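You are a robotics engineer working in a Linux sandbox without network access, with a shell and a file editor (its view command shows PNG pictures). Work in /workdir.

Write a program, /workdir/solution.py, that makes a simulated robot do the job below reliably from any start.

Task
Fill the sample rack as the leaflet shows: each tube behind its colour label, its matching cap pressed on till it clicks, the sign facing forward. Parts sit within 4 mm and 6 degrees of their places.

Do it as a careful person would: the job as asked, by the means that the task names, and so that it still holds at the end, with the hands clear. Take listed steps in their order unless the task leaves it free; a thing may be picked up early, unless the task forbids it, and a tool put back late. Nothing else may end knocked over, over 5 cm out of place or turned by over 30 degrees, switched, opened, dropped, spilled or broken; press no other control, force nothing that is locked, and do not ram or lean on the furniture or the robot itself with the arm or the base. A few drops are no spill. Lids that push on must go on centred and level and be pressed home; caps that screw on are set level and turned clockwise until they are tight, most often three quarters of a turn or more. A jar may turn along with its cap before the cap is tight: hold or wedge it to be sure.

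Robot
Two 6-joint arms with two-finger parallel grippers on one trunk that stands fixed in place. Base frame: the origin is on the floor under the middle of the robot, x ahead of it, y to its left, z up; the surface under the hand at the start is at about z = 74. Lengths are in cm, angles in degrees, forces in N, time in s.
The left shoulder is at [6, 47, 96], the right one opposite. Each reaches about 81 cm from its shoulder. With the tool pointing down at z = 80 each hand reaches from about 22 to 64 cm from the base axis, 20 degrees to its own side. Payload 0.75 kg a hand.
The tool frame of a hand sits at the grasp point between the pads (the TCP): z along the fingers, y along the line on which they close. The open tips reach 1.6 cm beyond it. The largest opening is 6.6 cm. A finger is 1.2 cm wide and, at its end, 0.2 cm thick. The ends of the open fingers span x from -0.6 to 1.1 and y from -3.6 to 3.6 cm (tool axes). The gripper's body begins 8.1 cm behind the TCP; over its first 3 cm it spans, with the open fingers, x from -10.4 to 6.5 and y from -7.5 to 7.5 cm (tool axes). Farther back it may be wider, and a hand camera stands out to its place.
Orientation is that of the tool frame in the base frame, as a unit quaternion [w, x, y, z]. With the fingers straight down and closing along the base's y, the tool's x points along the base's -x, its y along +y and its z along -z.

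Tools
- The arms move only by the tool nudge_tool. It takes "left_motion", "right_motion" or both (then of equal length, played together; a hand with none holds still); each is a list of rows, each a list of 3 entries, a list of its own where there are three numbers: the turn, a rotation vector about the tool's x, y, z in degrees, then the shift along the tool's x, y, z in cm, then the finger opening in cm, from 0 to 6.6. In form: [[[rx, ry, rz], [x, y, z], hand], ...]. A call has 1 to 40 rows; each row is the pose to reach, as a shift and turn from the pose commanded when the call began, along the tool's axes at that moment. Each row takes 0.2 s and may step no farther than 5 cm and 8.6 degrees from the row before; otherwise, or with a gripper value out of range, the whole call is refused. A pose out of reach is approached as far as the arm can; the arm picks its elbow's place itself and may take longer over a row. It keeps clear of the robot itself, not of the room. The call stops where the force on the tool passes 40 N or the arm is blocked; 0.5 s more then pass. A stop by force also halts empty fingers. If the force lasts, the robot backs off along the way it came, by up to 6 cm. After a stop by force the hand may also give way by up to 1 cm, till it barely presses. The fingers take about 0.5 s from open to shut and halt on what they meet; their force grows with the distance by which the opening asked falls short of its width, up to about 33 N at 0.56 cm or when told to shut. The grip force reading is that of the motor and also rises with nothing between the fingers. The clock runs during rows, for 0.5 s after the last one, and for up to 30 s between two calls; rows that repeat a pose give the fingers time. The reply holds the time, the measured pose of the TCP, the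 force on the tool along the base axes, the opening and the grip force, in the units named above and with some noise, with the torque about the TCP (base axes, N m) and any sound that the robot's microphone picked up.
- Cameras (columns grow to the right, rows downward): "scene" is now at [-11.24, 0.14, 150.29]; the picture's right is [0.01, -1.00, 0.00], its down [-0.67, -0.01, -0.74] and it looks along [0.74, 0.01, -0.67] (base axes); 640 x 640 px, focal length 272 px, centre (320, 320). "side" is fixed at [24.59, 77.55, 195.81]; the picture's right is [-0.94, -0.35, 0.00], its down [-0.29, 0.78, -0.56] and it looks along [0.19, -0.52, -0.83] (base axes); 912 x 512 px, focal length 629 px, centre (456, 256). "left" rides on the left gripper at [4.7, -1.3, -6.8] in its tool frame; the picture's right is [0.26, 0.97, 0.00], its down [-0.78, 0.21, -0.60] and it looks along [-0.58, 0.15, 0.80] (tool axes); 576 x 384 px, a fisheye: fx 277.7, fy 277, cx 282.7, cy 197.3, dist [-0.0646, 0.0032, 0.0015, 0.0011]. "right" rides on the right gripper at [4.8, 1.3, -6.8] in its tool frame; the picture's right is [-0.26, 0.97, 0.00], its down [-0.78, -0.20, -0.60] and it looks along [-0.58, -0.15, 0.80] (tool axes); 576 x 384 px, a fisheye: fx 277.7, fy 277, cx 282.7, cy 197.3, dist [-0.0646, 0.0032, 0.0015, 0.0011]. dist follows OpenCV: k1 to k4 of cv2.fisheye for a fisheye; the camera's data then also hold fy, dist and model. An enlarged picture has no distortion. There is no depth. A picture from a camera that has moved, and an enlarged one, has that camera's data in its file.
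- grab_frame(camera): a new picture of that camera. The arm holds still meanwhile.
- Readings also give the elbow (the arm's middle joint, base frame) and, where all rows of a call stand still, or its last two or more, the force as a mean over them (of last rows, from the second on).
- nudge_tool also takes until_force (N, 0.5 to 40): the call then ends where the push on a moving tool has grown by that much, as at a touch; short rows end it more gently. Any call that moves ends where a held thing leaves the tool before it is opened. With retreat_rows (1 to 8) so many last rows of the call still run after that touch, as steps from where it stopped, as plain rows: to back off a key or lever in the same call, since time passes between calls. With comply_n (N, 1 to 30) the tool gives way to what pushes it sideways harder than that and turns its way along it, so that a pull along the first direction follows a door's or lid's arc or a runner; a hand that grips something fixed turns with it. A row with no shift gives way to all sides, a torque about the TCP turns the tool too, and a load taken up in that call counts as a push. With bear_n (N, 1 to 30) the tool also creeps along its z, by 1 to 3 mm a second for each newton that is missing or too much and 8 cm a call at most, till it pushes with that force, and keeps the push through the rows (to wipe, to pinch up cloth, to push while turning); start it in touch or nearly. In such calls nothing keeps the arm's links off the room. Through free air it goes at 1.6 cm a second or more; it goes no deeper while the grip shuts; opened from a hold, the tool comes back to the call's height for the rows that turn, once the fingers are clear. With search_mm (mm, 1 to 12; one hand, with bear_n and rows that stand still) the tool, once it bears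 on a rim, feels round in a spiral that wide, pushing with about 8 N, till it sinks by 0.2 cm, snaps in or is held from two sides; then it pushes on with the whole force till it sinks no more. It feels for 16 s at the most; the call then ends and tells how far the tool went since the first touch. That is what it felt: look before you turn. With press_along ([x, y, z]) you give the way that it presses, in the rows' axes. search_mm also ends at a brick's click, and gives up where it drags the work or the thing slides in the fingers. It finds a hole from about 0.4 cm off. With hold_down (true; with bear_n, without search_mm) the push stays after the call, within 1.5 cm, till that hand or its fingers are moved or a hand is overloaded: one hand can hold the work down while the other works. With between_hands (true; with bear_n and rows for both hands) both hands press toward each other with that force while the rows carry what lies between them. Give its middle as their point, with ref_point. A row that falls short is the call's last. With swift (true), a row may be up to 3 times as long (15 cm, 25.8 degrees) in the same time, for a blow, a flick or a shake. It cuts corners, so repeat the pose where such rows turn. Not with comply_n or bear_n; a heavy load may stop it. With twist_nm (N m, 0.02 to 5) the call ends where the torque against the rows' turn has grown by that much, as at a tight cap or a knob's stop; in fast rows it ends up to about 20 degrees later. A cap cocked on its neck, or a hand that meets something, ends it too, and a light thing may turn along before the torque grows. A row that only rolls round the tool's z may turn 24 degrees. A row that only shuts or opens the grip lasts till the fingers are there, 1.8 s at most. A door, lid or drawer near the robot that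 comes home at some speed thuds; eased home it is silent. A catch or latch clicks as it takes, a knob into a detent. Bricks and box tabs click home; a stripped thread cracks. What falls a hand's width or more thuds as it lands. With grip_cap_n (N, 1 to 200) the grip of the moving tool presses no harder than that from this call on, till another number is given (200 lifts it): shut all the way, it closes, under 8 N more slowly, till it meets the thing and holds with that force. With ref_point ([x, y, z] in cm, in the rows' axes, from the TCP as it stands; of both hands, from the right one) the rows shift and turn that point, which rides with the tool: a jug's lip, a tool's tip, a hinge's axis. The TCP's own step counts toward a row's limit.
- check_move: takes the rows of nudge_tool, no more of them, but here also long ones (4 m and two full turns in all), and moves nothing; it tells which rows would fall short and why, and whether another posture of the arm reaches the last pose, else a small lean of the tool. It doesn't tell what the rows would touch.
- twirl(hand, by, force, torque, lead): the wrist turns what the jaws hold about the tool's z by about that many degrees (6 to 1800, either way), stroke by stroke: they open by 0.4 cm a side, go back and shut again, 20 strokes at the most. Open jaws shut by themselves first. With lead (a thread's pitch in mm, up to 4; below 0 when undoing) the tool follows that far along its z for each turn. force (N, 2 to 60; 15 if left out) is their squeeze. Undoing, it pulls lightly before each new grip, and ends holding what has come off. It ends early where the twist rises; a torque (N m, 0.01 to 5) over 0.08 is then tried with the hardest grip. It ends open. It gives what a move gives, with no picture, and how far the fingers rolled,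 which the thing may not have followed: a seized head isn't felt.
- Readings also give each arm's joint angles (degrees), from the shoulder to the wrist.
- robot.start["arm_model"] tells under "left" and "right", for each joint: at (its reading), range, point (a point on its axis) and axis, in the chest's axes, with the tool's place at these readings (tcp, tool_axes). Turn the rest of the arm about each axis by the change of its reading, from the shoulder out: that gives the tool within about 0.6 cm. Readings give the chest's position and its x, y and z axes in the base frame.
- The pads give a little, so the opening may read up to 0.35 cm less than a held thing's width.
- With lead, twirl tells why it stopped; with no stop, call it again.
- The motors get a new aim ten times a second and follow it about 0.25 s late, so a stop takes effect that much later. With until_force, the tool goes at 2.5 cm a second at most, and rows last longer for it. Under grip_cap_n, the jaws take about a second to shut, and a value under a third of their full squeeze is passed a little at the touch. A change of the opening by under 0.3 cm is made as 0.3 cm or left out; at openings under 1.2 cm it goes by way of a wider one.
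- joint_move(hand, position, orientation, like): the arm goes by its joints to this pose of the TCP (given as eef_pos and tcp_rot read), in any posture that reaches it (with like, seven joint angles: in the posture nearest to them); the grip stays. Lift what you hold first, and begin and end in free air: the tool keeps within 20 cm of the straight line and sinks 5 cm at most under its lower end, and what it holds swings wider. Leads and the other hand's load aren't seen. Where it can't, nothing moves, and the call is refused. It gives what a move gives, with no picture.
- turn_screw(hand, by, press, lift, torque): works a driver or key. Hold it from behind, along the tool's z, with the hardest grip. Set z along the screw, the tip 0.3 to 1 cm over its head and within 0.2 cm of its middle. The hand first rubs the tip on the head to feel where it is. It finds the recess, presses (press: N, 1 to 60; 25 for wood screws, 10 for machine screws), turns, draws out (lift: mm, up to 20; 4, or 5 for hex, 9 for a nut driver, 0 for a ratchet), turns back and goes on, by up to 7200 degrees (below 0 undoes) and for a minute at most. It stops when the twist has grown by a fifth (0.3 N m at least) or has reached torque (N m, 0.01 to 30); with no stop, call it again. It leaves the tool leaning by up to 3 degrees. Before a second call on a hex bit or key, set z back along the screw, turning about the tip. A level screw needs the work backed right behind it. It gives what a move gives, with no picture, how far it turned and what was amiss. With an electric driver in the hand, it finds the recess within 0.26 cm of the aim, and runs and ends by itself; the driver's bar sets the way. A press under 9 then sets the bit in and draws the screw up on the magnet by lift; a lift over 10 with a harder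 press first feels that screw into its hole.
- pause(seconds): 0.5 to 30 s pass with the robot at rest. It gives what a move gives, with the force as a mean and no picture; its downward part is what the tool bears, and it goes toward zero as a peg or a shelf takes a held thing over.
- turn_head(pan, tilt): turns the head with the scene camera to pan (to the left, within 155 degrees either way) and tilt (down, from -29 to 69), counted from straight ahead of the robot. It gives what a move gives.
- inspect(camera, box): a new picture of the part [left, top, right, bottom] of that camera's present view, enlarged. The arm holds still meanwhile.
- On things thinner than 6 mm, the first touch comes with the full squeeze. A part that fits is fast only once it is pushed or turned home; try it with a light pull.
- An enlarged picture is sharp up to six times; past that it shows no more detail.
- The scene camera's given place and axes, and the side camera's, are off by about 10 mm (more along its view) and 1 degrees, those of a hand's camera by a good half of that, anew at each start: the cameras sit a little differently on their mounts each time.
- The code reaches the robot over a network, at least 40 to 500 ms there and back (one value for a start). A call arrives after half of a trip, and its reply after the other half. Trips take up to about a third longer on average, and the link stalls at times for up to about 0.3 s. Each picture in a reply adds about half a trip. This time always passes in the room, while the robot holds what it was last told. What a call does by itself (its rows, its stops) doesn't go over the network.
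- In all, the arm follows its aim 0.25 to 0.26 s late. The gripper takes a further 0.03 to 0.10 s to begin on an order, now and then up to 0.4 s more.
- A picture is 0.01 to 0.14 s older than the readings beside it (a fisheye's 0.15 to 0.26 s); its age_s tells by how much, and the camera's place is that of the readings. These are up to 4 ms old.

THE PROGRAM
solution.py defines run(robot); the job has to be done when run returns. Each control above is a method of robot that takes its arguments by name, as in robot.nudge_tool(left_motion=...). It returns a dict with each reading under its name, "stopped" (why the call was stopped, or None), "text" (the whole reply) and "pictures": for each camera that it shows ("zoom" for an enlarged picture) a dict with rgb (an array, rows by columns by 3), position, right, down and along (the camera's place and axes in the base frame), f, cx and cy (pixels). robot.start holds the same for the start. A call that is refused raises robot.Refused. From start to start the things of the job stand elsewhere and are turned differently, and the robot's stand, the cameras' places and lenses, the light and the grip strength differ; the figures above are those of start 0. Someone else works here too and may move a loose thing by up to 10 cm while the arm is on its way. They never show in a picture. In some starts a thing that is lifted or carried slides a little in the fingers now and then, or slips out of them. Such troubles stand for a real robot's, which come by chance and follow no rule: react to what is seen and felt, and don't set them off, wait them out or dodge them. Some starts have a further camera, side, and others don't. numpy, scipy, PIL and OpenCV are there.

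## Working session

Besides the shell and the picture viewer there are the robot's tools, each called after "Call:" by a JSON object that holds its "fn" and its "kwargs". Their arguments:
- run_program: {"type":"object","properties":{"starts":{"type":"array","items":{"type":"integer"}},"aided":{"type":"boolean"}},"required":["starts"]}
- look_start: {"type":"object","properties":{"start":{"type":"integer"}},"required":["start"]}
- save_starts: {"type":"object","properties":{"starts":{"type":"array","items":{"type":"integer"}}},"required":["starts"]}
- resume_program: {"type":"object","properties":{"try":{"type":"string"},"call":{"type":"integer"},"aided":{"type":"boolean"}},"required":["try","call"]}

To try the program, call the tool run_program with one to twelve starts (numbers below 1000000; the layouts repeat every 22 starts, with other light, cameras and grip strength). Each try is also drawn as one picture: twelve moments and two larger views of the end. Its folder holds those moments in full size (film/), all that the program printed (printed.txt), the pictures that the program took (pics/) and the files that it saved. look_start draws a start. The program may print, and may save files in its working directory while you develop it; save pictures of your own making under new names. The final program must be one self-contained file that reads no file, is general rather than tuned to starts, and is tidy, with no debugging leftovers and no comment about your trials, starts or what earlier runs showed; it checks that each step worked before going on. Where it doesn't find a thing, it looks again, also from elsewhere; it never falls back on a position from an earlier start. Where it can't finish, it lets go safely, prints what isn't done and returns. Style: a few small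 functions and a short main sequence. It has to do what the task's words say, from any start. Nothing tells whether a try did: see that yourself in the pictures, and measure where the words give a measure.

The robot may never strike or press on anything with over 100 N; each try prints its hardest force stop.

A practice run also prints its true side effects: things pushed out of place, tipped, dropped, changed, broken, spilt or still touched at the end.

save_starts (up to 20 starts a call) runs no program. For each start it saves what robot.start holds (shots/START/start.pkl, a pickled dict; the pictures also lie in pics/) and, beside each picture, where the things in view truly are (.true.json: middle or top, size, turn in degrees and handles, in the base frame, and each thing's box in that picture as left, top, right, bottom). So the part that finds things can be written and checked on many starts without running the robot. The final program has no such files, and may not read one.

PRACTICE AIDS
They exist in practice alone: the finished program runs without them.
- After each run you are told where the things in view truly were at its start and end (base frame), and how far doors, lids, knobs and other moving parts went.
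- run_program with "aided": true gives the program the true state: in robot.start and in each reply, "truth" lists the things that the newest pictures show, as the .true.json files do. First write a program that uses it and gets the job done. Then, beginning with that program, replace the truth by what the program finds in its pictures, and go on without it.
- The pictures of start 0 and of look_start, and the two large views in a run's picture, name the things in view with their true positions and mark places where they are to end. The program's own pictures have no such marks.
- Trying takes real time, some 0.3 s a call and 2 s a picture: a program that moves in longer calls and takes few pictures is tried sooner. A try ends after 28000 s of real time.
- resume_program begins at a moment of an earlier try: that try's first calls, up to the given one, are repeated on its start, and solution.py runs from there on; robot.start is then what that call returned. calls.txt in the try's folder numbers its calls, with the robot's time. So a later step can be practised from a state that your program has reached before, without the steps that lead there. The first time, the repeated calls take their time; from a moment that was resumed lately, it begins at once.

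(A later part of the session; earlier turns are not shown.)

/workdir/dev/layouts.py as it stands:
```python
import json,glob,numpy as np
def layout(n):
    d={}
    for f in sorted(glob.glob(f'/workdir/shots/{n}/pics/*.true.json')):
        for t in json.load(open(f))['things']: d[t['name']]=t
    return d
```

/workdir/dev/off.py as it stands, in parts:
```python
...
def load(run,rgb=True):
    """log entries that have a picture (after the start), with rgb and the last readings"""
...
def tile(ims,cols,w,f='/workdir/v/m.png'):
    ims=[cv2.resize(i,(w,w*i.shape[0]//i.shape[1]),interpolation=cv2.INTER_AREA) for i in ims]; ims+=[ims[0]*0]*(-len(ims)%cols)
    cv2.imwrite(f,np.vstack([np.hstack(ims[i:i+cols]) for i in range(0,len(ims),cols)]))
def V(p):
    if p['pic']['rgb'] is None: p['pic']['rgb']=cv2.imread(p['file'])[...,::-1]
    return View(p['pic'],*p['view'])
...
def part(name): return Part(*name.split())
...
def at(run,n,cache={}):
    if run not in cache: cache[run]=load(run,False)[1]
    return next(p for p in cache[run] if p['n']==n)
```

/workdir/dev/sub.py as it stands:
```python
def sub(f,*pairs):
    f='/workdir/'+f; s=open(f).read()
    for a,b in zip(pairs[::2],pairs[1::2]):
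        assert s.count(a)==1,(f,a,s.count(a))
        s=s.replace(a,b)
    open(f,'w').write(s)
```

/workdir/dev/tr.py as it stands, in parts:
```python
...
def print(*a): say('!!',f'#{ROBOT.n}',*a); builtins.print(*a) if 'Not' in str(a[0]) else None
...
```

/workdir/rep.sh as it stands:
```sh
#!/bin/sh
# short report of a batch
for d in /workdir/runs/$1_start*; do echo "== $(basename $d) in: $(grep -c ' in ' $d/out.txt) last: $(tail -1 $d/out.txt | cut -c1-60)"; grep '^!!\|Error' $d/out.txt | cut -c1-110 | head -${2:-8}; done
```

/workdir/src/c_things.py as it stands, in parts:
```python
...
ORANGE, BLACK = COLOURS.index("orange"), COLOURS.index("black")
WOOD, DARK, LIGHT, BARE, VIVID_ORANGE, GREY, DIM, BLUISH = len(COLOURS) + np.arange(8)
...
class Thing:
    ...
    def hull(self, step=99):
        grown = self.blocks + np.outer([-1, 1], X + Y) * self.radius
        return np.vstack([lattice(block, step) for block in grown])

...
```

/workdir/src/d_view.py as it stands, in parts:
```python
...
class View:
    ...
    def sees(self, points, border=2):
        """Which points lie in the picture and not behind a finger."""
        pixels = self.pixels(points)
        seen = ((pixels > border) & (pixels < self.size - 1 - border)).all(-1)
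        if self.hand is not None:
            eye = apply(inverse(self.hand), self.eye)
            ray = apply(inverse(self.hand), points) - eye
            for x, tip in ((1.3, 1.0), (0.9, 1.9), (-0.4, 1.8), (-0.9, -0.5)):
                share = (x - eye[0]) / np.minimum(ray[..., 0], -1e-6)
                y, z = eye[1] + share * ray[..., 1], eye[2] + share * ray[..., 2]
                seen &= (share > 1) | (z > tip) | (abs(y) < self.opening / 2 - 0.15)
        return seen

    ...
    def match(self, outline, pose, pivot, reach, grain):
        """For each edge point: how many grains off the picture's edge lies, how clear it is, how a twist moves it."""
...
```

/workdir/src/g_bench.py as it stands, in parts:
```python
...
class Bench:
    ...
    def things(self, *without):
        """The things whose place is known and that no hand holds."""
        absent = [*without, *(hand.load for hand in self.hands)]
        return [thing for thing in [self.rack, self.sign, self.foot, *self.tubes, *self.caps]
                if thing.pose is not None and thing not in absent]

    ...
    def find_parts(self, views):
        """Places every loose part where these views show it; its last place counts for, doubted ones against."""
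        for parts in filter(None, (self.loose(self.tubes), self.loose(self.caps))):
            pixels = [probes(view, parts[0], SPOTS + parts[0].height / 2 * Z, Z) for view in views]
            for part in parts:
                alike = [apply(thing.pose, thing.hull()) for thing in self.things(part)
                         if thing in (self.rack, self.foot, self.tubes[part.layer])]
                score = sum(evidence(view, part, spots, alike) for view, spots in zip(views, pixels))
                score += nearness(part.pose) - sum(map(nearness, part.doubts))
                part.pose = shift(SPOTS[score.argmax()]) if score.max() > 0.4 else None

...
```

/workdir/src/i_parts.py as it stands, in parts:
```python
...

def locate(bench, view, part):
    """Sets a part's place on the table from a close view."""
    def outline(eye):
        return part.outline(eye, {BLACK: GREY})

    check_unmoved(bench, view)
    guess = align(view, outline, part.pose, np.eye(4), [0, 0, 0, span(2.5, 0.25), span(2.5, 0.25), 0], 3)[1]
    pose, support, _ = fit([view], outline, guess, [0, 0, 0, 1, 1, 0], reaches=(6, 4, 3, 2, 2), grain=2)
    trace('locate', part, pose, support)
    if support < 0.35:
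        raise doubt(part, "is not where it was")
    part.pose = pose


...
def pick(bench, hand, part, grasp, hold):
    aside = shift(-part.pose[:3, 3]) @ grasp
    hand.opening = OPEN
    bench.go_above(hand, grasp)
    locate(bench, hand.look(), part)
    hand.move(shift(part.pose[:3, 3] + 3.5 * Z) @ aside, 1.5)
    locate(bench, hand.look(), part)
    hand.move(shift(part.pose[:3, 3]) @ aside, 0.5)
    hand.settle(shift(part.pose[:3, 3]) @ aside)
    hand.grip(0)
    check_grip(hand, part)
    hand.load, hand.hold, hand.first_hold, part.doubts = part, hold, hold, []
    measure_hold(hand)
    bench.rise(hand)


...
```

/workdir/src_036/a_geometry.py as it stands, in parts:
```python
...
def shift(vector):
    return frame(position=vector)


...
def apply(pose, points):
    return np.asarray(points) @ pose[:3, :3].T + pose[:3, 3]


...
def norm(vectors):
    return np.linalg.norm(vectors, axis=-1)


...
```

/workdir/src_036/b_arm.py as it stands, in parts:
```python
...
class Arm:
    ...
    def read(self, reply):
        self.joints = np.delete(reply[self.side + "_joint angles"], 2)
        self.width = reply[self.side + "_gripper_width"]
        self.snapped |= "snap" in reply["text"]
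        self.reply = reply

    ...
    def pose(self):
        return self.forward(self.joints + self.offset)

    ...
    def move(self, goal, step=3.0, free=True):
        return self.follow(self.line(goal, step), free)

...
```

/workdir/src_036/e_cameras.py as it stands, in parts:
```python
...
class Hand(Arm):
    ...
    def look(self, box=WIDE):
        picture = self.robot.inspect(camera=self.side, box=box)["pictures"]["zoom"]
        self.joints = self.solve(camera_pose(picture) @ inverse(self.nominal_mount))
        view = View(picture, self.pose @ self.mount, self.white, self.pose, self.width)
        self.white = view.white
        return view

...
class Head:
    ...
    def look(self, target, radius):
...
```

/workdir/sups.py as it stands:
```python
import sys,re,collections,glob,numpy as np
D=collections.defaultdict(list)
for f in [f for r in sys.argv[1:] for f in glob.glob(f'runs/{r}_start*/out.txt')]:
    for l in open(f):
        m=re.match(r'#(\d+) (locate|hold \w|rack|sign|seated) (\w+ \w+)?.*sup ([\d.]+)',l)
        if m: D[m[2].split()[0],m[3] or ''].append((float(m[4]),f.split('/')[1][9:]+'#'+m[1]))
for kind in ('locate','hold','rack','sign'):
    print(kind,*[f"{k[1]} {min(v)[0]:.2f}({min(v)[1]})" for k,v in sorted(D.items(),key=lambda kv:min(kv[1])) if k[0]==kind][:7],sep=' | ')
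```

View /workdir/v/m.png

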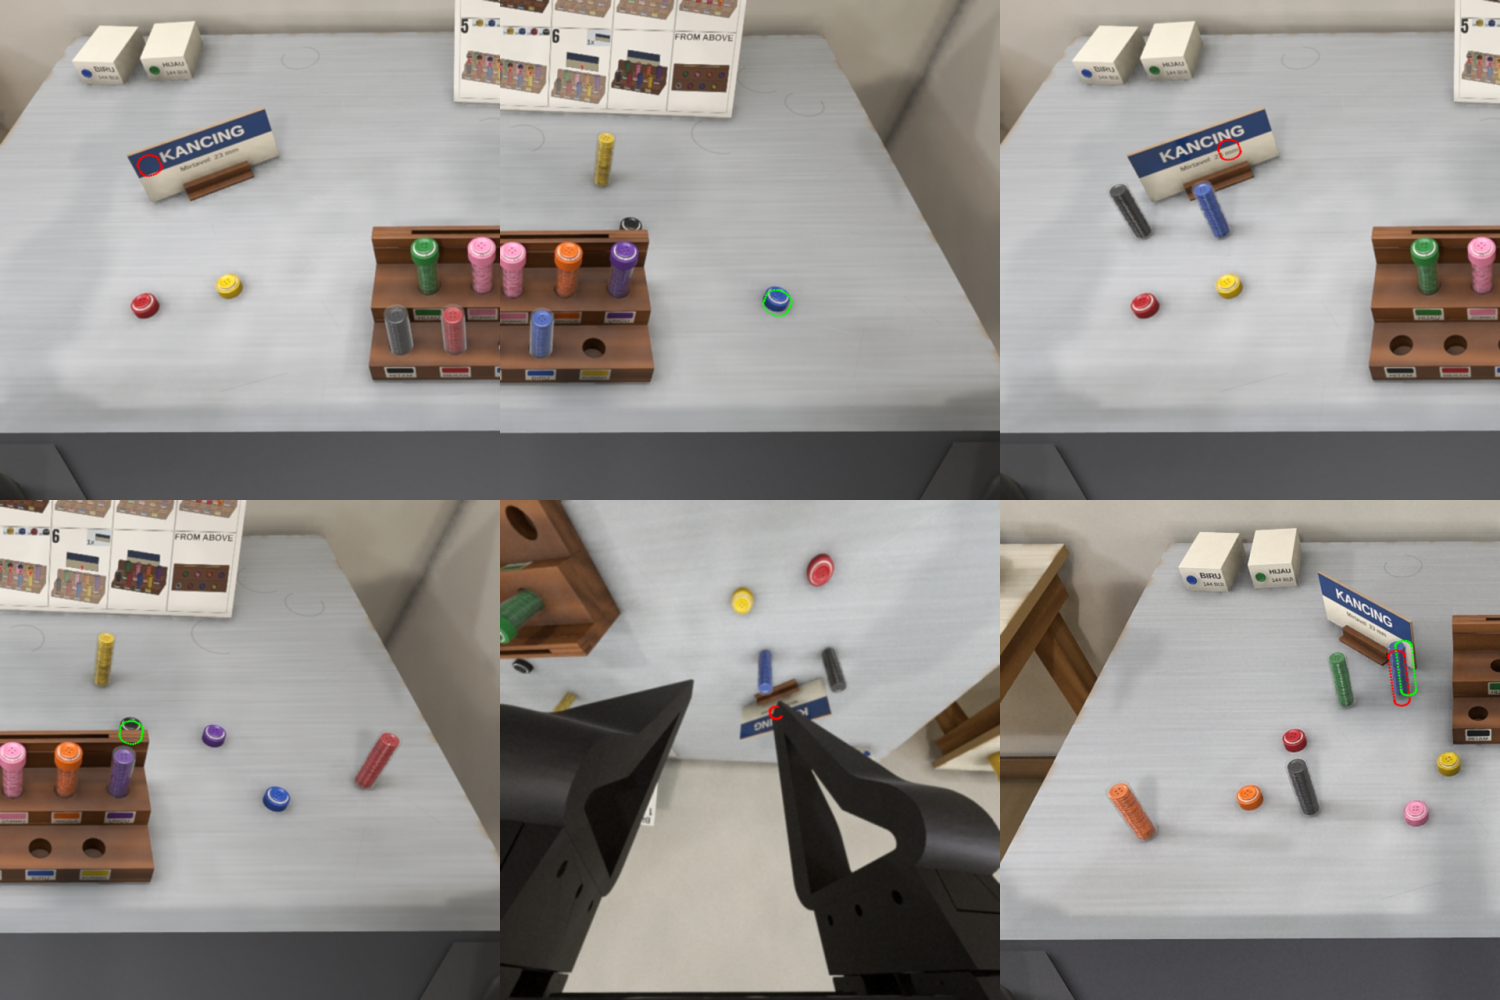

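```bash
cd /workdir && cat > q38.py <<'EOF'
exec(open('dev/off.py').read())
ims=[]
for r,n in(('036_start46',544),('036_start42',379),('036_start49',396)):
    v=V(at(r,n)); h,w=v.rgb.shape[:2]; u=np.stack(np.meshgrid(np.arange(w),np.arange(h)),-1)
    pts=apply(v.pose,np.dstack([(u-v.centre)/v.focal,np.ones((h,w))])*40); m=v.sees(pts)
    im=np.uint8(np.clip(v.rgb[...,::-1]*190,0,255)); im[~m,2]=np.minimum(im[~m,2].astype(int)+90,255); ims.append(cv2.resize(im,(640,640))); print(v.opening)
tile(ims,3,520)
EOF
python q38.py
```

```text
4.38
5.38
5.35
```

View /workdir/v/m.png

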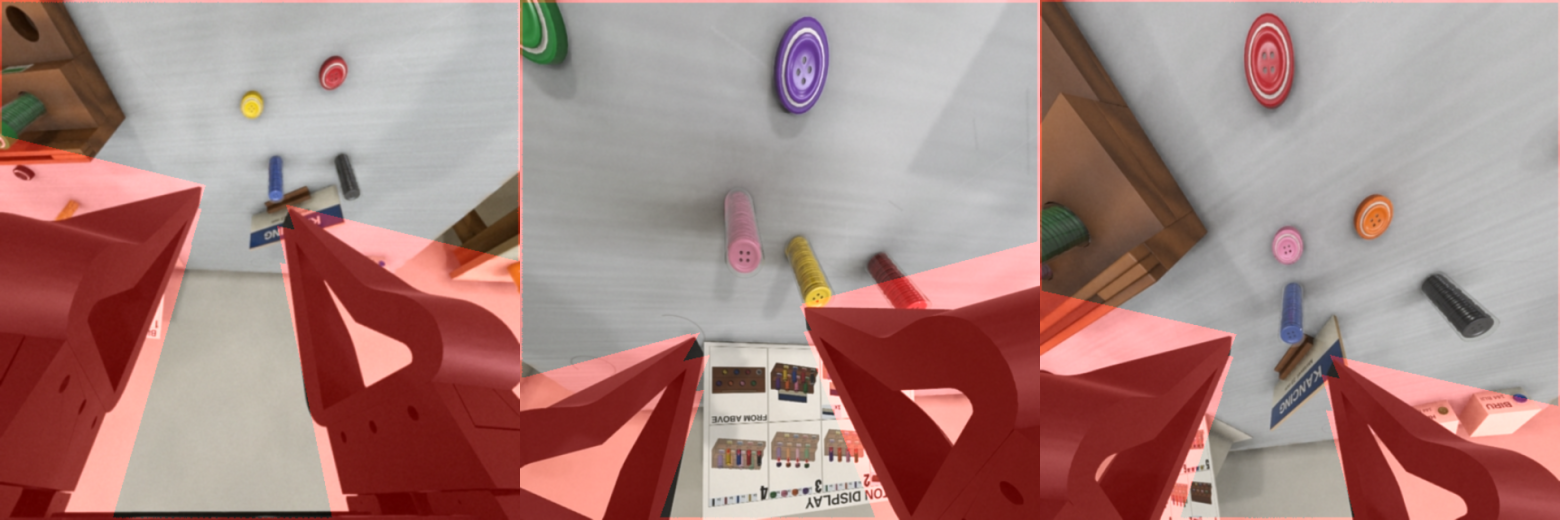

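```bash
cd /workdir && python - <<'EOF'
import glob,re,numpy as np
A=[];B=[]
for f in glob.glob('/workdir/runs/03[067]_start*/out.txt'):
    last=None
    for l in open(f):
        m=re.match(r'#(\d+) locate (\w+ \w+) .*moved \[(\S+) (\S+)\] sup (\S+)',l)
        if m and float(m[5])>.35: (B if last==m[2] else A).append((round(float(np.hypot(float(m[3]),float(m[4]))),2),m[2],f[14:25],m[1]))
        if not re.match(r'#\d+ (near|shown)',l): last=m and m[2]
print(len(A),sorted(A)[-6:]); print(len(B),sorted(B)[-6:])
EOF
python - <<'EOF'
exec(open('/workdir/dev/sub.py').read())
sub('src/d_view.py',"((1.3, 1.0), (0.9, 1.9), (-0.4, 1.8), (-0.9, -0.5))","((1.3, 1.0), (0.9, 1.9), (0.45, 1.85), (0, 1.8), (-0.4, 1.8), (-0.9, -0.5), (-1.7, -2.5))")
sub('src/g_bench.py','''                alike = [apply(thing.pose, thing.hull()) for thing in self.things(part)
                         if thing in (self.rack, self.foot, self.tubes[part.layer])]
''','''                others = [self.rack, self.foot] + [self.sign, self.tubes[part.layer]] * (part.kind == "cap")
                alike = [apply(thing.pose, thing.hull()) for thing in self.things() if thing in others]
''')
EOF
```

```text
621 [(0.99, 'black cap', '037_start54', '149'), (1.05, 'black cap', '037_start54', '650'), (1.3, 'purple tube', '036_start37', '375'), (1.31, 'black tube', '036_start37', '531'), (1.46, 'purple tube', '036_start42', '446'), (1.77, 'purple tube', '036_start37', '62')]
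613 [(0.3, 'black cap', '036_start36', '571'), (0.33, 'orange cap', '037_start48', '607'), (0.34, 'yellow tube', '036_start27', '532'), (0.36, 'purple tube', '036_start27', '298'), (0.38, 'red tube', '030_start27', '489'), (0.86, 'black cap', '037_start54', '652')]
```

```bash
cd /workdir && python - <<'EOF'
exec(open('/workdir/dev/sub.py').read())
sub('src/i_parts.py','''def locate(bench, view, part):
    """Sets a part's place on the table from a close view."""
    def outline(eye):
        return part.outline(eye, {BLACK: GREY})
''','''def locate(bench, view, part, within):
    """Sets a part's place on the table from a close view; it should lie within some way of its last place."""
    def outline(eye):
        return part.outline(eye, {BLACK: GREY} if part.kind == "tube" else {})
''',
"    if support < 0.35:\n","    if support < 0.35 or not part.doubts and norm((pose - part.pose)[:3, 3]) > within:\n",
"    locate(bench, hand.look(), part)\n    hand.move(shift(part.pose[:3, 3] + 3.5","    locate(bench, hand.look(), part, 2.2)\n    hand.move(shift(part.pose[:3, 3] + 3.5",
"    locate(bench, hand.look(), part)\n","    locate(bench, hand.look(), part, 0.6)\n")
EOF
./mk.sh dev/tr.py
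```

```text
(no output)
```

Call:
{"fn": "run_program", "kwargs": {"starts": [51,55,59,60,61,62,63,64,65,66], "aided": true}}

```text
start 51: the program ran to its end; ended at 1201 s after 737 calls; force stops 0; side effects: none; picture: runs/038_start51/film.png
truly, at the start (base frame, cm): sample rack middle [54.4, -0.1, 79.9], turned -96.0 degrees; black button tube middle [62.2, 27.5, 78.8], turned -89.0 degrees; red button tube middle [65.6, -22.7, 78.8], turned -66.0 degrees; blue button tube middle [59.7, 32.5, 78.8], turned -76.0 degrees; yellow button tube middle [52.1, -36.1, 78.8], turned 3.0 degrees; green button tube middle [53.4, 29.8, 78.8], turned -119.0 degrees; pink button tube middle [65.0, -31.8, 78.8], turned 16.0 degrees; orange button tube middle [61.6, 22.1, 78.8], turned -118.0 degrees; purple button tube middle [52.5, -29.0, 78.8], turned -114.0 degrees; header sign middle [77.7, 27.5, 79.2], turned -111.0 degrees; black tube cap middle [36.4, -24.4, 75.0], turned 117.0 degrees; red tube cap middle [38.5, 28.9, 75.0], turned -15.0 degrees; blue tube cap middle [57.8, -33.6, 75.0], turned -7.0 degrees; yellow tube cap middle [41.0, 16.0, 75.0], turned -83.0 degrees; green tube cap middle [50.2, -23.2, 75.0], turned 107.0 degrees; pink tube cap middle [47.1, 32.7, 75.0], turned -16.0 degrees
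truly, at the end (base frame, cm): sample rack middle [35.5, -1.2, 79.9], turned -84.0 degrees; black button tube middle [29.8, 9.6, 79.8], turned -43.0 degrees; red button tube middle [30.6, 3.1, 79.8], turned -51.0 degrees; blue button tube middle [31.2, -3.3, 79.8], turned -56.0 degrees; yellow button tube middle [31.9, -9.7, 79.8], turned 0.0 degrees; green button tube middle [36.6, 7.1, 83.0], turned -110.0 degrees; pink button tube middle [37.2, 0.6, 83.0], turned 40.0 degrees; orange button tube middle [37.9, -5.8, 83.0], turned -160.0 degrees; purple button tube middle [38.7, -12.3, 83.0], turned -107.0 degrees; header sign middle [41.8, -0.4, 88.7], turned -84.0 degrees; black tube cap middle [29.8, 9.6, 84.4], turned 77.0 degrees; red tube cap middle [30.6, 3.1, 84.4], turned 5.0 degrees; blue tube cap middle [31.2, -3.3, 84.4], turned 9.0 degrees; yellow tube cap middle [31.9, -9.7, 84.4], turned -115.0 degrees; green tube cap middle [36.6, 7.1, 87.6], turned 119.0 degrees; pink tube cap middle [37.2, 0.6, 87.6], turned -28.0 degrees

start 55: the program ran to its end; ended at 1485 s after 787 calls; force stops 0; side effects: none; picture: runs/038_start55/film.png
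truly, at the start (base frame, cm): sample rack middle [56.2, -1.5, 79.9], turned -92.0 degrees; black button tube middle [63.2, 43.3, 78.8], turned -76.0 degrees; red button tube middle [57.3, -20.4, 78.8], turned -95.0 degrees; blue button tube middle [52.6, 26.6, 78.8], turned -88.0 degrees; yellow button tube middle [58.3, -33.3, 78.8], turned -83.0 degrees; green button tube middle [52.1, 37.8, 78.8], turned -121.0 degrees; pink button tube middle [54.6, -37.8, 78.8], turned -3.0 degrees; orange button tube middle [55.8, 21.9, 78.8], turned -104.0 degrees; purple button tube middle [51.7, -27.4, 78.8], turned -110.0 degrees; header sign middle [62.0, 29.5, 79.2], turned -89.0 degrees; black tube cap middle [33.2, -18.6, 75.0], turned 107.0 degrees; red tube cap middle [40.1, 32.4, 75.0], turned -48.0 degrees; blue tube cap middle [35.3, -39.5, 75.0], turned -145.0 degrees; yellow tube cap middle [41.5, 17.8, 75.0], turned -104.0 degrees; green tube cap middle [39.6, -16.2, 75.0], turned 67.0 degrees; pink tube cap middle [34.8, 23.6, 75.0], turned 131.0 degrees
truly, at the end (base frame, cm): sample rack middle [35.5, -1.3, 79.9], turned -86.0 degrees; black button tube middle [30.3, 9.7, 79.8], turned -11.0 degrees; red button tube middle [30.8, 3.3, 79.8], turned -122.0 degrees; blue button tube middle [31.2, -3.2, 79.8], turned -73.0 degrees; yellow button tube middle [31.6, -9.7, 79.8], turned -58.0 degrees; green button tube middle [37.0, 6.9, 83.0], turned -106.0 degrees; pink button tube middle [37.3, 0.3, 83.0], turned 12.0 degrees; orange button tube middle [37.7, -6.1, 83.0], turned -84.0 degrees; purple button tube middle [38.2, -12.6, 83.0], turned -98.0 degrees; header sign middle [41.8, -0.8, 88.7], turned -86.0 degrees; black tube cap middle [30.3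, 9.7, 84.4], turned 57.0 degrees; red tube cap middle [30.8, 3.3, 84.4], turned -28.0 degrees; blue tube cap middle [31.2, -3.2, 84.4], turned -145.0 degrees; yellow tube cap middle [31.6, -9.7, 84.4], turned -172.0 degrees; green tube cap middle [37.0, 6.9, 87.6], turned 95.0 degrees; pink tube cap middle [37.3, 0.3, 87.6], turned 71.0 degrees

start 59: the program ran to its end; ended at 1256 s after 868 calls; force stops 0; side effects: none; picture: runs/038_start59/film.png
truly, at the start (base frame, cm): sample rack middle [58.9, 9.0, 79.9], turned -93.0 degrees; black button tube middle [39.1, 44.2, 78.8], turned -23.0 degrees; red button tube middle [56.9, -9.7, 78.8], turned -82.0 degrees; blue button tube middle [57.8, 38.0, 78.8], turned -92.0 degrees; yellow button tube middle [63.1, -23.8, 78.8], turned -114.0 degrees; green button tube middle [51.6, 40.1, 78.8], turned -115.0 degrees; pink button tube middle [57.5, -22.8, 78.8], turned 14.0 degrees; orange button tube middle [59.5, 28.9, 78.8], turned -53.0 degrees; purple button tube middle [51.4, -11.7, 78.8], turned -54.0 degrees; header sign middle [70.5, 40.7, 79.2], turned -82.0 degrees; black tube cap middle [36.7, -16.5, 75.0], turned 118.0 degrees; red tube cap middle [52.0, 46.2, 75.0], turned 17.0 degrees; blue tube cap middle [42.7, -33.9, 75.0], turned 159.0 degrees; yellow tube cap middle [42.9, 29.2, 75.0], turned -87.0 degrees; green tube cap middle [32.2, 1.8, 75.0], turned 97.0 degrees; pink tube cap middle [41.7, 37.1, 75.0], turned -132.0 degrees
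truly, at the end (base frame, cm): sample rack middle [35.5, -1.7, 79.9], turned -87.0 degrees; black button tube middle [30.4, 9.5, 79.8], turned -53.0 degrees; red button tube middle [30.8, 3.0, 79.8], turned -121.0 degrees; blue button tube middle [31.1, -3.4, 79.8], turned -74.0 degrees; yellow button tube middle [31.3, -9.9, 79.8], turned -91.0 degrees; green button tube middle [37.0, 6.6, 83.0], turned -106.0 degrees; pink button tube middle [37.2, 0.0, 83.0], turned 14.0 degrees; orange button tube middle [37.6, -6.4, 83.0], turned -69.0 degrees; purple button tube middle [37.9, -13.0, 83.0], turned -76.0 degrees; header sign middle [41.8, -1.3, 88.7], turned -87.0 degrees; black tube cap middle [30.4, 9.5, 84.4], turned 81.0 degrees; red tube cap middle [30.8, 3.0, 84.4], turned 29.0 degrees; blue tube cap middle [31.1, -3.4, 84.4], turned -165.0 degrees; yellow tube cap middle [31.3, -9.9, 84.4], turned -177.0 degrees; green tube cap middle [37.0, 6.6, 87.6], turned 11.0 degrees; pink tube cap middle [37.2, 0.0, 87.6], turned 99.0 degrees

start 60: the program ran to its end; ended at 1319 s after 760 calls; force stops 0; side effects: none; picture: runs/038_start60/film.png
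truly, at the start (base frame, cm): sample rack middle [55.0, -5.9, 79.9], turned 5.0 degrees; black button tube middle [51.1, 41.9, 78.8], turned 155.0 degrees; red button tube middle [59.2, -23.5, 78.8], turned -122.0 degrees; blue button tube middle [37.6, 19.1, 78.8], turned 133.0 degrees; yellow button tube middle [62.1, -29.4, 78.8], turned -95.0 degrees; green button tube middle [55.8, 30.7, 78.8], turned -114.0 degrees; pink button tube middle [63.9, -37.9, 78.8], turned -80.0 degrees; orange button tube middle [44.4, 13.7, 78.8], turned -92.0 degrees; purple button tube middle [64.6, -22.2, 78.8], turned -104.0 degrees; header sign middle [75.6, 18.1, 79.2], turned -103.0 degrees; black tube cap middle [51.8, -26.4, 75.0], turned 95.0 degrees; red tube cap middle [55.2, 20.0, 75.0], turned 28.0 degrees; blue tube cap middle [32.6, -28.8, 75.0], turned 152.0 degrees; yellow tube cap middle [56.1, 8.8, 75.0], turned -127.0 degrees; green tube cap middle [33.0, -12.2, 75.0], turned 56.0 degrees; pink tube cap middle [36.7, 24.3, 75.0], turned -88.0 degrees
truly, at the end (base frame, cm): sample rack middle [34.4, -2.2, 79.9], turned -85.0 degrees; black button tube middle [29.1, 8.8, 79.8], turned 168.0 degrees; red button tube middle [29.5, 2.4, 79.8], turned -75.0 degrees; blue button tube middle [30.1, -4.0, 79.8], turned 173.0 degrees; yellow button tube middle [30.5, -10.6, 79.8], turned -86.0 degrees; green button tube middle [35.6, 6.1, 83.0], turned -100.0 degrees; pink button tube middle [36.2, -0.3, 83.0], turned -73.0 degrees; orange button tube middle [36.7, -6.9, 83.0], turned -121.0 degrees; purple button tube middle [37.2, -13.4, 83.0], turned -118.0 degrees; header sign middle [40.7, -1.6, 88.7], turned -85.0 degrees; black tube cap middle [29.1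, 8.8, 84.4], turned 84.0 degrees; red tube cap middle [29.5, 2.4, 84.4], turned 8.0 degrees; blue tube cap middle [30.1, -4.0, 84.4], turned 143.0 degrees; yellow tube cap middle [30.5, -10.6, 84.4], turned -137.0 degrees; green tube cap middle [35.6, 6.1, 87.6], turned 125.0 degrees; pink tube cap middle [36.2, -0.3, 87.6], turned -103.0 degrees

start 61: the program ran to its end; ended at 1193 s after 764 calls; force stops 0; side effects: none; picture: runs/038_start61/film.png
truly, at the start (base frame, cm): sample rack middle [58.6, -10.2, 79.9], turned -87.0 degrees; black button tube middle [64.3, 28.5, 78.8], turned -153.0 degrees; red button tube middle [56.1, -29.7, 78.8], turned -88.0 degrees; blue button tube middle [63.0, 9.7, 78.8], turned 66.0 degrees; yellow button tube middle [64.8, -35.7, 78.8], turned -64.0 degrees; green button tube middle [59.1, 18.6, 78.8], turned -75.0 degrees; pink button tube middle [55.7, -44.9, 78.8], turned -98.0 degrees; orange button tube middle [53.1, 13.0, 78.8], turned 40.0 degrees; purple button tube middle [56.4, -38.8, 78.8], turned -123.0 degrees; header sign middle [74.6, 16.9, 79.2], turned -102.0 degrees; black tube cap middle [36.4, -34.2, 75.0], turned 108.0 degrees; red tube cap middle [36.9, 22.9, 75.0], turned -31.0 degrees; blue tube cap middle [32.9, -47.4, 75.0], turned -172.0 degrees; yellow tube cap middle [39.9, 7.1, 75.0], turned -74.0 degrees; green tube cap middle [43.9, -21.0, 75.0], turned 94.0 degrees; pink tube cap middle [44.6, 15.4, 75.0], turned -43.0 degrees
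truly, at the end (base frame, cm): sample rack middle [35.3, -1.6, 79.9], turned -91.0 degrees; black button tube middle [31.0, 9.8, 79.8], turned -147.0 degrees; red button tube middle [30.8, 3.2, 79.8], turned -80.0 degrees; blue button tube middle [30.7, -3.1, 79.8], turned 101.0 degrees; yellow button tube middle [30.6, -9.6, 79.8], turned -44.0 degrees; green button tube middle [37.3, 6.5, 83.0], turned -35.0 degrees; pink button tube middle [37.2, -0.1, 83.0], turned -104.0 degrees; orange button tube middle [37.1, -6.5, 83.0], turned 91.0 degrees; purple button tube middle [37.1, -13.0, 83.0], turned -102.0 degrees; header sign middle [41.5, -1.6, 88.7], turned -91.0 degrees; black tube cap middle [31.0, 9.8, 84.4], turned -161.0 degrees; red tube cap middle [30.8, 3.2, 84.4], turned -31.0 degrees; blue tube cap middle [30.7, -3.1, 84.4], turned 129.0 degrees; yellow tube cap middle [30.6, -9.6, 84.4], turned 48.0 degrees; green tube cap middle [37.3, 6.5, 87.6], turned 135.0 degrees; pink tube cap middle [37.2, -0.1, 87.6], turned -64.0 degrees

start 62: the program ran to its end; ended at 1233 s after 844 calls; force stops 0; side effects: none; picture: runs/038_start62/film.png
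truly, at the start (base frame, cm): sample rack middle [63.7, -10.8, 79.9], turned -79.0 degrees; black button tube middle [60.2, 25.2, 78.8], turned -97.0 degrees; red button tube middle [47.3, -21.5, 78.8], turned -85.0 degrees; blue button tube middle [45.0, 5.3, 78.8], turned -113.0 degrees; yellow button tube middle [64.0, -34.6, 78.8], turned -88.0 degrees; green button tube middle [58.7, 10.5, 78.8], turned -110.0 degrees; pink button tube middle [53.8, -49.6, 78.8], turned -116.0 degrees; orange button tube middle [50.5, -1.6, 78.8], turned -71.0 degrees; purple button tube middle [64.5, -39.7, 78.8], turned -128.0 degrees; header sign middle [70.4, 20.1, 79.2], turned -126.0 degrees; black tube cap middle [39.9, -28.8, 75.0], turned 73.0 degrees; red tube cap middle [52.7, 11.5, 75.0], turned 51.0 degrees; blue tube cap middle [55.8, -37.4, 75.0], turned 178.0 degrees; yellow tube cap middle [36.7, 4.6, 75.0], turned -66.0 degrees; green tube cap middle [49.8, -34.8, 75.0], turned 41.0 degrees; pink tube cap middle [33.3, 11.4, 75.0], turned -90.0 degrees
truly, at the end (base frame, cm): sample rack middle [36.3, -2.4, 79.9], turned -92.0 degrees; black button tube middle [32.3, 9.2, 79.8], turned -82.0 degrees; red button tube middle [32.0, 2.6, 79.8], turned -104.0 degrees; blue button tube middle [31.8, -3.9, 79.8], turned -58.0 degrees; yellow button tube middle [31.6, -10.4, 79.8], turned -72.0 degrees; green button tube middle [38.5, 5.7, 83.0], turned -100.0 degrees; pink button tube middle [38.2, -0.9, 83.0], turned -78.0 degrees; orange button tube middle [38.1, -7.3, 83.0], turned -25.0 degrees; purple button tube middle [37.9, -13.8, 83.0], turned -171.0 degrees; header sign middle [42.6, -2.5, 88.7], turned -92.0 degrees; black tube cap middle [32.3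, 9.2, 84.4], turned 24.0 degrees; red tube cap middle [32.0, 2.6, 84.4], turned 136.0 degrees; blue tube cap middle [31.8, -3.9, 84.4], turned -174.0 degrees; yellow tube cap middle [31.6, -10.4, 84.4], turned 165.0 degrees; green tube cap middle [38.5, 5.7, 87.6], turned 123.0 degrees; pink tube cap middle [38.2, -0.9, 87.6], turned -68.0 degrees

start 63: the program ran to its end; ended at 1208 s after 828 calls; force stops 0; side effects: none; picture: runs/038_start63/film.png
truly, at the start (base frame, cm): sample rack middle [53.7, -1.3, 79.9], turned -88.0 degrees; black button tube middle [65.3, 37.8, 78.8], turned -74.0 degrees; red button tube middle [42.0, -13.3, 78.8], turned -108.0 degrees; blue button tube middle [49.9, 26.4, 78.8], turned -68.0 degrees; yellow button tube middle [52.7, -32.7, 78.8], turned 135.0 degrees; green button tube middle [62.2, 24.7, 78.8], turned -75.0 degrees; pink button tube middle [59.1, -35.6, 78.8], turned -93.0 degrees; orange button tube middle [66.2, 11.0, 78.8], turned -108.0 degrees; purple button tube middle [54.2, -20.8, 78.8], turned -60.0 degrees; header sign middle [74.3, 30.2, 79.2], turned -118.0 degrees; black tube cap middle [41.1, -27.8, 75.0], turned 75.0 degrees; red tube cap middle [34.8, 32.7, 75.0], turned -13.0 degrees; blue tube cap middle [53.7, -43.8, 75.0], turned 167.0 degrees; yellow tube cap middle [35.1, 10.4, 75.0], turned -120.0 degrees; green tube cap middle [45.1, -21.6, 75.0], turned 68.0 degrees; pink tube cap middle [45.9, 18.6, 75.0], turned -166.0 degrees
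truly, at the end (base frame, cm): sample rack middle [35.7, -2.0, 79.9], turned -90.0 degrees; black button tube middle [31.4, 9.5, 79.8], turned -79.0 degrees; red button tube middle [31.3, 2.9, 79.8], turned -80.0 degrees; blue button tube middle [31.2, -3.5, 79.8], turned -53.0 degrees; yellow button tube middle [31.0, -10.0, 79.8], turned 146.0 degrees; green button tube middle [37.6, 6.2, 83.0], turned -71.0 degrees; pink button tube middle [37.6, -0.3, 83.0], turned -78.0 degrees; orange button tube middle [37.5, -6.8, 83.0], turned -82.0 degrees; purple button tube middle [37.6, -13.3, 83.0], turned -80.0 degrees; header sign middle [42.0, -1.9, 88.7], turned -91.0 degrees; black tube cap middle [31.4, 9.5, 84.4], turned 25.0 degrees; red tube cap middle [31.3, 2.9, 84.4], turned 16.0 degrees; blue tube cap middle [31.2, -3.5, 84.4], turned -163.0 degrees; yellow tube cap middle [31.0, -10.0, 84.4], turned -90.0 degrees; green tube cap middle [37.6, 6.2, 87.6], turned 18.0 degrees; pink tube cap middle [37.6, -0.3, 87.6], turned -156.0 degrees

start 64: the program ran to its end; ended at 1337 s after 894 calls; force stops 1, the hardest at 40 N; side effects: none; picture: runs/038_start64/film.png
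truly, at the start (base frame, cm): sample rack middle [56.1, 3.0, 79.9], turned 5.0 degrees; black button tube middle [56.5, 43.9, 78.8], turned -61.0 degrees; red button tube middle [60.2, -16.8, 78.8], turned -83.0 degrees; blue button tube middle [39.6, 21.4, 78.8], turned -134.0 degrees; yellow button tube middle [59.2, -27.3, 78.8], turned -120.0 degrees; green button tube middle [51.1, 33.7, 78.8], turned 44.0 degrees; pink button tube middle [56.1, -33.8, 78.8], turned -91.0 degrees; orange button tube middle [46.9, 15.1, 78.8], turned -107.0 degrees; purple button tube middle [51.9, -17.6, 78.8], turned 116.0 degrees; header sign middle [61.2, 26.1, 79.2], turned -75.0 degrees; black tube cap middle [34.9, -16.2, 75.0], turned 84.0 degrees; red tube cap middle [51.3, 25.8, 75.0], turned 0.0 degrees; blue tube cap middle [34.9, -40.6, 75.0], turned 168.0 degrees; yellow tube cap middle [36.3, 11.1, 75.0], turned -125.0 degrees; green tube cap middle [41.9, -22.9, 75.0], turned 104.0 degrees; pink tube cap middle [39.0, 28.5, 75.0], turned -64.0 degrees
truly, at the end (base frame, cm): sample rack middle [34.4, -1.8, 79.9], turned -93.0 degrees; black button tube middle [30.5, 9.8, 79.8], turned -78.0 degrees; red button tube middle [30.1, 3.2, 79.8], turned -82.0 degrees; blue button tube middle [29.9, -3.2, 79.8], turned -95.0 degrees; yellow button tube middle [29.5, -9.7, 79.8], turned -103.0 degrees; green button tube middle [36.7, 6.2, 83.0], turned 53.0 degrees; pink button tube middle [36.3, -0.3, 83.0], turned -86.0 degrees; orange button tube middle [36.1, -6.8, 83.0], turned -100.0 degrees; purple button tube middle [35.8, -13.3, 83.0], turned 118.0 degrees; header sign middle [40.7, -1.9, 88.7], turned -93.0 degrees; black tube cap middle [30.5, 9.8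, 84.4], turned 114.0 degrees; red tube cap middle [30.1, 3.2, 84.4], turned 19.0 degrees; blue tube cap middle [29.9, -3.2, 84.4], turned 159.0 degrees; yellow tube cap middle [29.5, -9.7, 84.4], turned -164.0 degrees; green tube cap middle [36.7, 6.2, 87.6], turned 44.0 degrees; pink tube cap middle [36.3, -0.3, 87.6], turned -45.0 degrees

start 65: the program ran to its end; ended at 1442 s after 815 calls; force stops 0; side effects: none; picture: runs/038_start65/film.png
truly, at the start (base frame, cm): sample rack middle [57.6, 9.7, 79.9], turned -85.0 degrees; black button tube middle [53.2, 51.2, 78.8], turned -83.0 degrees; red button tube middle [61.3, -15.3, 78.8], turned -61.0 degrees; blue button tube middle [51.2, 37.9, 78.8], turned -59.0 degrees; yellow button tube middle [64.1, -27.5, 78.8], turned -77.0 degrees; green button tube middle [53.5, 43.2, 78.8], turned -92.0 degrees; pink button tube middle [64.0, -21.5, 78.8], turned -115.0 degrees; orange button tube middle [42.2, 24.0, 78.8], turned 123.0 degrees; purple button tube middle [40.4, -4.1, 78.8], turned -93.0 degrees; header sign middle [62.8, 39.8, 79.2], turned -112.0 degrees; black tube cap middle [33.0, -10.1, 75.0], turned 134.0 degrees; red tube cap middle [36.0, 36.0, 75.0], turned 61.0 degrees; blue tube cap middle [48.8, -34.6, 75.0], turned 170.0 degrees; yellow tube cap middle [51.8, 31.7, 75.0], turned -17.0 degrees; green tube cap middle [44.0, -14.8, 75.0], turned 53.0 degrees; pink tube cap middle [42.6, 35.5, 75.0], turned -47.0 degrees
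truly, at the end (base frame, cm): sample rack middle [34.6, -0.5, 79.9], turned -87.0 degrees; black button tube middle [29.5, 10.6, 79.8], turned -98.0 degrees; red button tube middle [29.9, 4.1, 79.8], turned -54.0 degrees; blue button tube middle [30.3, -2.3, 79.8], turned -53.0 degrees; yellow button tube middle [30.5, -8.8, 79.8], turned -74.0 degrees; green button tube middle [36.0, 7.8, 83.0], turned -53.0 degrees; pink button tube middle [36.4, 1.2, 83.0], turned -146.0 degrees; orange button tube middle [36.8, -5.3, 83.0], turned 104.0 degrees; purple button tube middle [37.2, -11.8, 83.0], turned -86.0 degrees; header sign middle [40.9, -0.1, 88.7], turned -87.0 degrees; black tube cap middle [29.5, 10.6, 84.4], turned 47.0 degrees; red tube cap middle [29.9, 4.1, 84.4], turned 75.0 degrees; blue tube cap middle [30.3, -2.3, 84.4], turned 163.0 degrees; yellow tube cap middle [30.5, -8.8, 84.4], turned -92.0 degrees; green tube cap middle [36.0, 7.8, 87.6], turned 25.0 degrees; pink tube cap middle [36.4, 1.2, 87.6], turned -121.0 degrees

start 66: the program ran to its end; ended at 1531 s after 908 calls; force stops 0; side effects: none; picture: runs/038_start66/film.png
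truly, at the start (base frame, cm): sample rack middle [62.8, 12.1, 79.9], turned -89.0 degrees; black button tube middle [54.6, 50.3, 78.8], turned -45.0 degrees; red button tube middle [58.9, -15.2, 78.8], turned -67.0 degrees; blue button tube middle [43.3, 25.5, 78.8], turned -112.0 degrees; yellow button tube middle [61.2, -24.4, 78.8], turned -121.0 degrees; green button tube middle [61.0, 32.2, 78.8], turned -62.0 degrees; pink button tube middle [50.3, -30.8, 78.8], turned -87.0 degrees; orange button tube middle [50.6, 18.1, 78.8], turned -106.0 degrees; purple button tube middle [51.7, -20.2, 78.8], turned -67.0 degrees; header sign middle [69.6, 41.2, 79.2], turned -59.0 degrees; black tube cap middle [33.7, -10.8, 75.0], turned 140.0 degrees; red tube cap middle [53.0, 39.3, 75.0], turned -5.0 degrees; blue tube cap middle [54.1, -36.6, 75.0], turned -163.0 degrees; yellow tube cap middle [49.8, 28.9, 75.0], turned -116.0 degrees; green tube cap middle [44.4, -10.3, 75.0], turned -124.0 degrees; pink tube cap middle [37.5, 32.1, 75.0], turned -45.0 degrees
truly, at the end (base frame, cm): sample rack middle [36.1, -0.4, 79.9], turned -92.0 degrees; black button tube middle [32.0, 11.1, 79.8], turned -56.0 degrees; red button tube middle [31.6, 4.7, 79.8], turned -60.0 degrees; blue button tube middle [31.6, -1.9, 79.8], turned -81.0 degrees; yellow button tube middle [31.4, -8.5, 79.8], turned -105.0 degrees; green button tube middle [38.2, 7.7, 83.0], turned -52.0 degrees; pink button tube middle [37.9, 1.1, 83.0], turned -57.0 degrees; orange button tube middle [37.9, -5.4, 83.0], turned -126.0 degrees; purple button tube middle [37.7, -11.8, 83.0], turned -79.0 degrees; header sign middle [42.3, -0.4, 88.7], turned -91.0 degrees; black tube cap middle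 [32.0, 11.1, 84.4], turned -170.0 degrees; red tube cap middle [31.6, 4.7, 84.4], turned -32.0 degrees; blue tube cap middle [31.6, -1.9, 84.4], turned -142.0 degrees; yellow tube cap middle [31.4, -8.5, 84.4], turned 45.0 degrees; green tube cap middle [38.2, 7.7, 87.6], turned 16.0 degrees; pink tube cap middle [37.9, 1.1, 87.6], turned -101.0 degrees
```

```bash
cd /workdir && cp -r src src_038 && ./rep.sh 038 | grep -v '^!!.*is filled' && python sups.py 038 | cut -c1-220; grep -h ' miss ' runs/038*/out.txt | awk '{print $NF}' | sort -n | head -3; grep -h ' hover .*true \[' runs/038*/out.txt | grep -v 'lean' | sed 's/.*true //' | cut -c1-22; n=$(grep -n 'stopped in\|force on the' runs/038_start64/out.txt | head -1 | cut -d: -f1); sed -n "$((n-8)),$((n+6))p" runs/038_start64/out.txt | cut -c1-190
```

```text
== 038_start51 in: 18 last: !! #737 The rack is filled.
!! #279 the purple tube has slid in the fingers
== 038_start55 in: 17 last: !! #787 The rack is filled.
== 038_start59 in: 17 last: !! #868 The rack is filled.
!! #54 the hands have seen too little of the rack
!! #711 the red cap has been moved
== 038_start60 in: 17 last: !! #760 The rack is filled.
== 038_start61 in: 17 last: !! #764 The rack is filled.
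== 038_start62 in: 17 last: !! #844 The rack is filled.
!! #657 the yellow cap has been moved
== 038_start63 in: 17 last: !! #828 The rack is filled.
== 038_start64 in: 18 last: !! #894 The rack is filled.
== 038_start65 in: 17 last: !! #815 The rack is filled.
== 038_start66 in: 17 last: !! #908 The rack is filled.
!! #488 the pink cap has been moved
locate | black tube 0.50(66#599) | purple tube 0.54(59#116) | green tube 0.58(62#63) | red tube 0.60(66#630) | pink tube 0.63(59#326) | orange tube 0.72(55#306) | yellow tube 0.73(51#544)
hold | purple tube 0.34(65#346) | green tube 0.36(62#330) | blue tube 0.37(64#643) | pink tube 0.42(63#311) | black cap 0.47(65#657) | red tube 0.59(66#636) | orange tube 0.60(61#299)
rack |  0.66(61#637)
sign |  0.66(64#881)
3.29
3.36
3.39
[0.30 -0.65 3.55] 14 -
[0.29 -0.76 3.45] 14 -
[0.08 -0.95 3.65] 14 -
[0.21 -0.55 3.25] 14 -
[0.20 -0.85 3.75] 15 -
[0.01 -0.85 3.35] 14 -
[0.20 -0.95 3.75] 15 -
[0.22 -0.93 3.25] 14 -
[0.24 -1.43 3.45] 14 -
[0.19 -0.85 3.35] 14 -
[0.32 -1.24 3.55] 14 -sed: invalid option -- '8'
Usage: sed [OPTION]... {script-only-if-no-other-script} [input-file]...

  -n, --quiet, --silent
                 suppress automatic printing of pattern space
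      --debug
                 annotate program execution
  -e script, --expression=script
                 add the script to the commands to be executed
  -f script-file, --file=script-file
                 add the contents of script-file to the commands to be executed
  --follow-symlinks
                 follow symlinks when processing in place
  -i[SUFFIX], --in-place[=SUFFIX]
                 edit files in place (makes backup if SUFFIX supplied)
  -l N, --line-length=N
                 specify the desired line-wrap length for the 'l' command
  --posix
                 disable all GNU extensions.
  -E, -r, --regexp-extended
                 use extended regular expressions in the script
                 (for portability use POSIX -E).
  -s, --separate
                 consider files as separate rather than as a single,
                 continuous long stream.
      --sandbox
                 operate in sandbox mode (disable e/r/w commands).
  -u, --unbuffered
                 load minimal amounts of data from the input files and flush
                 the output buffers more often
  -z, --null-data
                 separate lines by NUL characters
      --help     display this help and exit
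      --version  output version information and exit

If no -e, --expression, -f, or --file option is given, then the first
non-option argument is taken as the sed script to interpret.  All
remaining arguments are names of input files; if no input files are
specified, then the standard input is read.

GNU sed home page: <https://www.gnu.org/software/sed/>.
General help using GNU software: <https://www.gnu.org/gethelp/>.
```

```bash
cd /workdir && python - <<'EOF'
import pickle
log=pickle.load(open('runs/038_start64/log.pkl','rb'))
for e in log:
    if e.get('stopped'): print(e['n'],e['stopped'][:150],e['left_eef_pos'],e['left_ft_force'],e['right_eef_pos'],e['right_ft_force'])
EOF
sed -n '/== place_sign/,$p' runs/038_start64/out.txt | grep -v 'track' | cut -c1-200 | head -50
```

```text
128 stopped in row 3 (right hand): the force on the tool passed its limit at 40 N (the readings are from after the stop); the commanded pose is now the me [27.36, 47.27, 106.49] [-1.9, -0.6, -1.6] [35.37, 3.39, 78.94] [5.9, 11.5, 0.2]
#822 == place_sign play [0.41 0.12 -0.05 0.01] [0.30 0.02 -0.31 0.15]
#825 tipping left 0 20 0 20
#828 sign [61.49 26.10 78.86] yaw -75.5 lean 0.2 sup 0.95 [61.2, 26.1, 79.2] -75.0 0
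#829 tip [0.04 0.01 0.01] [3.0, 0.1, 3.7] w 6.56 [61.2, 26.1, 79.2] -75.0 0  
#830 tip [-0.25 -0.09 -0.19] [-12.5, 5.8, 2.8] w 6.56 [61.2, 26.1, 79.2] -75.0 0  
#831 tip [-0.21 -0.07 -0.09] [-12.7, 3.6, 0.5] w 4.76 [61.1, 26.1, 79.3] -75.0 1  
#832 tip [-0.07 0.04 -0.04] [-16.5, 4.3, 0.8] w 3.16 [60.8, 26.0, 79.2] -75.0 6  
#833 tip [-0.05 -0.02 0.09] [-18.7, 4.9, 1.4] w 1.73 [60.8, 26.0, 79.2] -75.0 6  
#834 tip [-0.05 -0.07 0.06] [-19.3, 4.6, 2.2] w 0.41 [61.1, 26.0, 79.2] -76.0 0  
#835 tip [-0.13 0.18 -0.58] [-0.5, -0.6, -8.2] w 0.41 [61.0, 26.3, 81.2] -75.0 1  
#840 sign [41.89 34.22 84.41] yaw -89.6 lean 0.5 sup 0.73 [41.5, 34.1, 84.6] -89.0 0
#842 stood [0.03 -0.19 -0.09] [1.2, 0.5, 4.5] w 0.41 [41.7, 33.8, 78.9] -90.0 0  
#846 regrip [0.02 0.02 -0.01] [9.7, -2.0, 0.6] w 0.41 [41.7, 33.8, 78.8] -90.0 1  
#851 sign [40.74 -2.32 95.60] yaw -92.3 lean 0.5 sup 0.83 [40.4, -2.2, 95.8] -92.0 1
#851 signhold [-1.52 -0.00 8.65] lean 24.7
#851 rack [34.63 -1.86 73.98] yaw -92.4 lean 0.3 sup 0.96
#854 hover [13.69 -4.52 -0.92 0.75 0.17 3.41] true [0.22 -0.93 3.25] 14 -94.0 [34.4, -1.8, 79.9] -93.0 [10.9, -13.3, -0.9]  
#855 in [0.24 -0.57 -0.42 0.18 -0.13 0.26] true [-0.12 -0.15 0.15] 1 -93.0 [34.4, -1.8, 79.9] -93.0 [-11.0, 12.2, -0.9]  
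#856 rack [34.61 -1.87 74.03] yaw -92.4 lean 0.3 sup 0.92
#856 sign [41.03 -2.12 88.65] yaw -92.4 lean 1.3 sup 0.79 [40.6, -2.0, 88.9] -93.0 1
#856 miss [0.00 1.22 0.00 -0.13 -0.00 -0.09] 4.08
#861 sign [42.08 34.41 84.64] yaw -89.7 lean 0.8 sup 0.73 [41.7, 34.3, 84.8] -89.0 1
#863 stood [0.19 0.05 -0.06] [0.9, -0.1, 4.7] w 0.41 [41.8, 33.9, 78.9] -90.0 1  
#867 regrip [-0.08 0.06 -0.11] [-3.3, -0.3, 3.6] w 0.41 [41.8, 34.0, 78.7] -90.0 0  
#872 sign [40.74 -2.18 95.90] yaw -92.7 lean 0.3 sup 0.85 [40.5, -2.0, 96.0] -92.0 1
#872 signhold [-1.47 -0.00 8.54] lean 24.8
#872 rack [34.63 -1.86 73.98] yaw -92.4 lean 0.3 sup 0.95
#879 hover [14.06 -4.91 -0.66 0.75 0.25 3.64] true [0.24 -1.43 3.45] 14 -93.0 [34.4, -1.8, 79.9] -93.0 [7.4, -9.3, -1.7]  
#880 in [0.72 -0.36 -0.36 -0.03 0.22 0.26] true [-0.22 -0.25 0.25] 2 -93.0 [34.4, -1.8, 79.9] -93.0 [-7.7, 11.6, -0.8]  
#881 rack [34.62 -1.87 74.03] yaw -92.4 lean 0.3 sup 0.93
#881 sign [41.04 -2.00 88.54] yaw -92.4 lean 0.3 sup 0.66 [40.5, -1.9, 89.0] -93.0 2
#881 miss [0.00 -0.25 -0.00 -0.14 -0.00 -0.21] 4.28
#886 rack [34.61 -1.86 74.03] yaw -92.4 lean 0.3 sup 0.93
#886 sign [41.03 -2.03 88.55] yaw -92.4 lean 0.3 sup 0.74 [40.7, -1.9, 88.7] -93.0 0
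#886 miss [0.00 0.03 0.00 -0.12 0.00 -0.20] 4.36
#888 == check_all play [0.35 0.12 -0.05 -0.04] [0.30 0.02 -0.31 0.15]
#891 seated green cap [0.12 0.01 0.09] sup 0.92 ([36.7, 6.2, 87.6], 0)
#891 seated pink cap [0.09 -0.06 0.08] sup 0.84 ([36.3, -0.3, 87.6], 0)
#891 seated orange cap [0.09 -0.01 0.11] sup 1.00 None
#891 seated purple cap [0.04 -0.06 0.02] sup 0.89 None
#891 seated black cap [0.09 0.03 0.03] sup 0.83 ([30.5, 9.8, 84.4], 0)
#891 seated red cap [-0.00 -0.05 0.03] sup 1.00 ([30.1, 3.2, 84.4], 0)
#891 seated blue cap [0.02 -0.00 0.01] sup 1.00 ([29.9, -3.2, 84.4], 0)
#891 seated yellow cap [-0.00 0.00 0.03] sup 0.86 ([29.5, -9.7, 84.4], 0)
#894 rack [34.61 -1.86 74.03] yaw -92.4 lean 0.3 sup 0.85
#894 sign [41.03 -2.02 88.55] yaw -92.4 lean 0.3 sup 0.95 [40.7, -1.9, 88.7] -93.0 0
#894 miss [0.00 0.03 0.00 -0.13 0.00 -0.20] 4.16
!! #894 The rack is filled.
```

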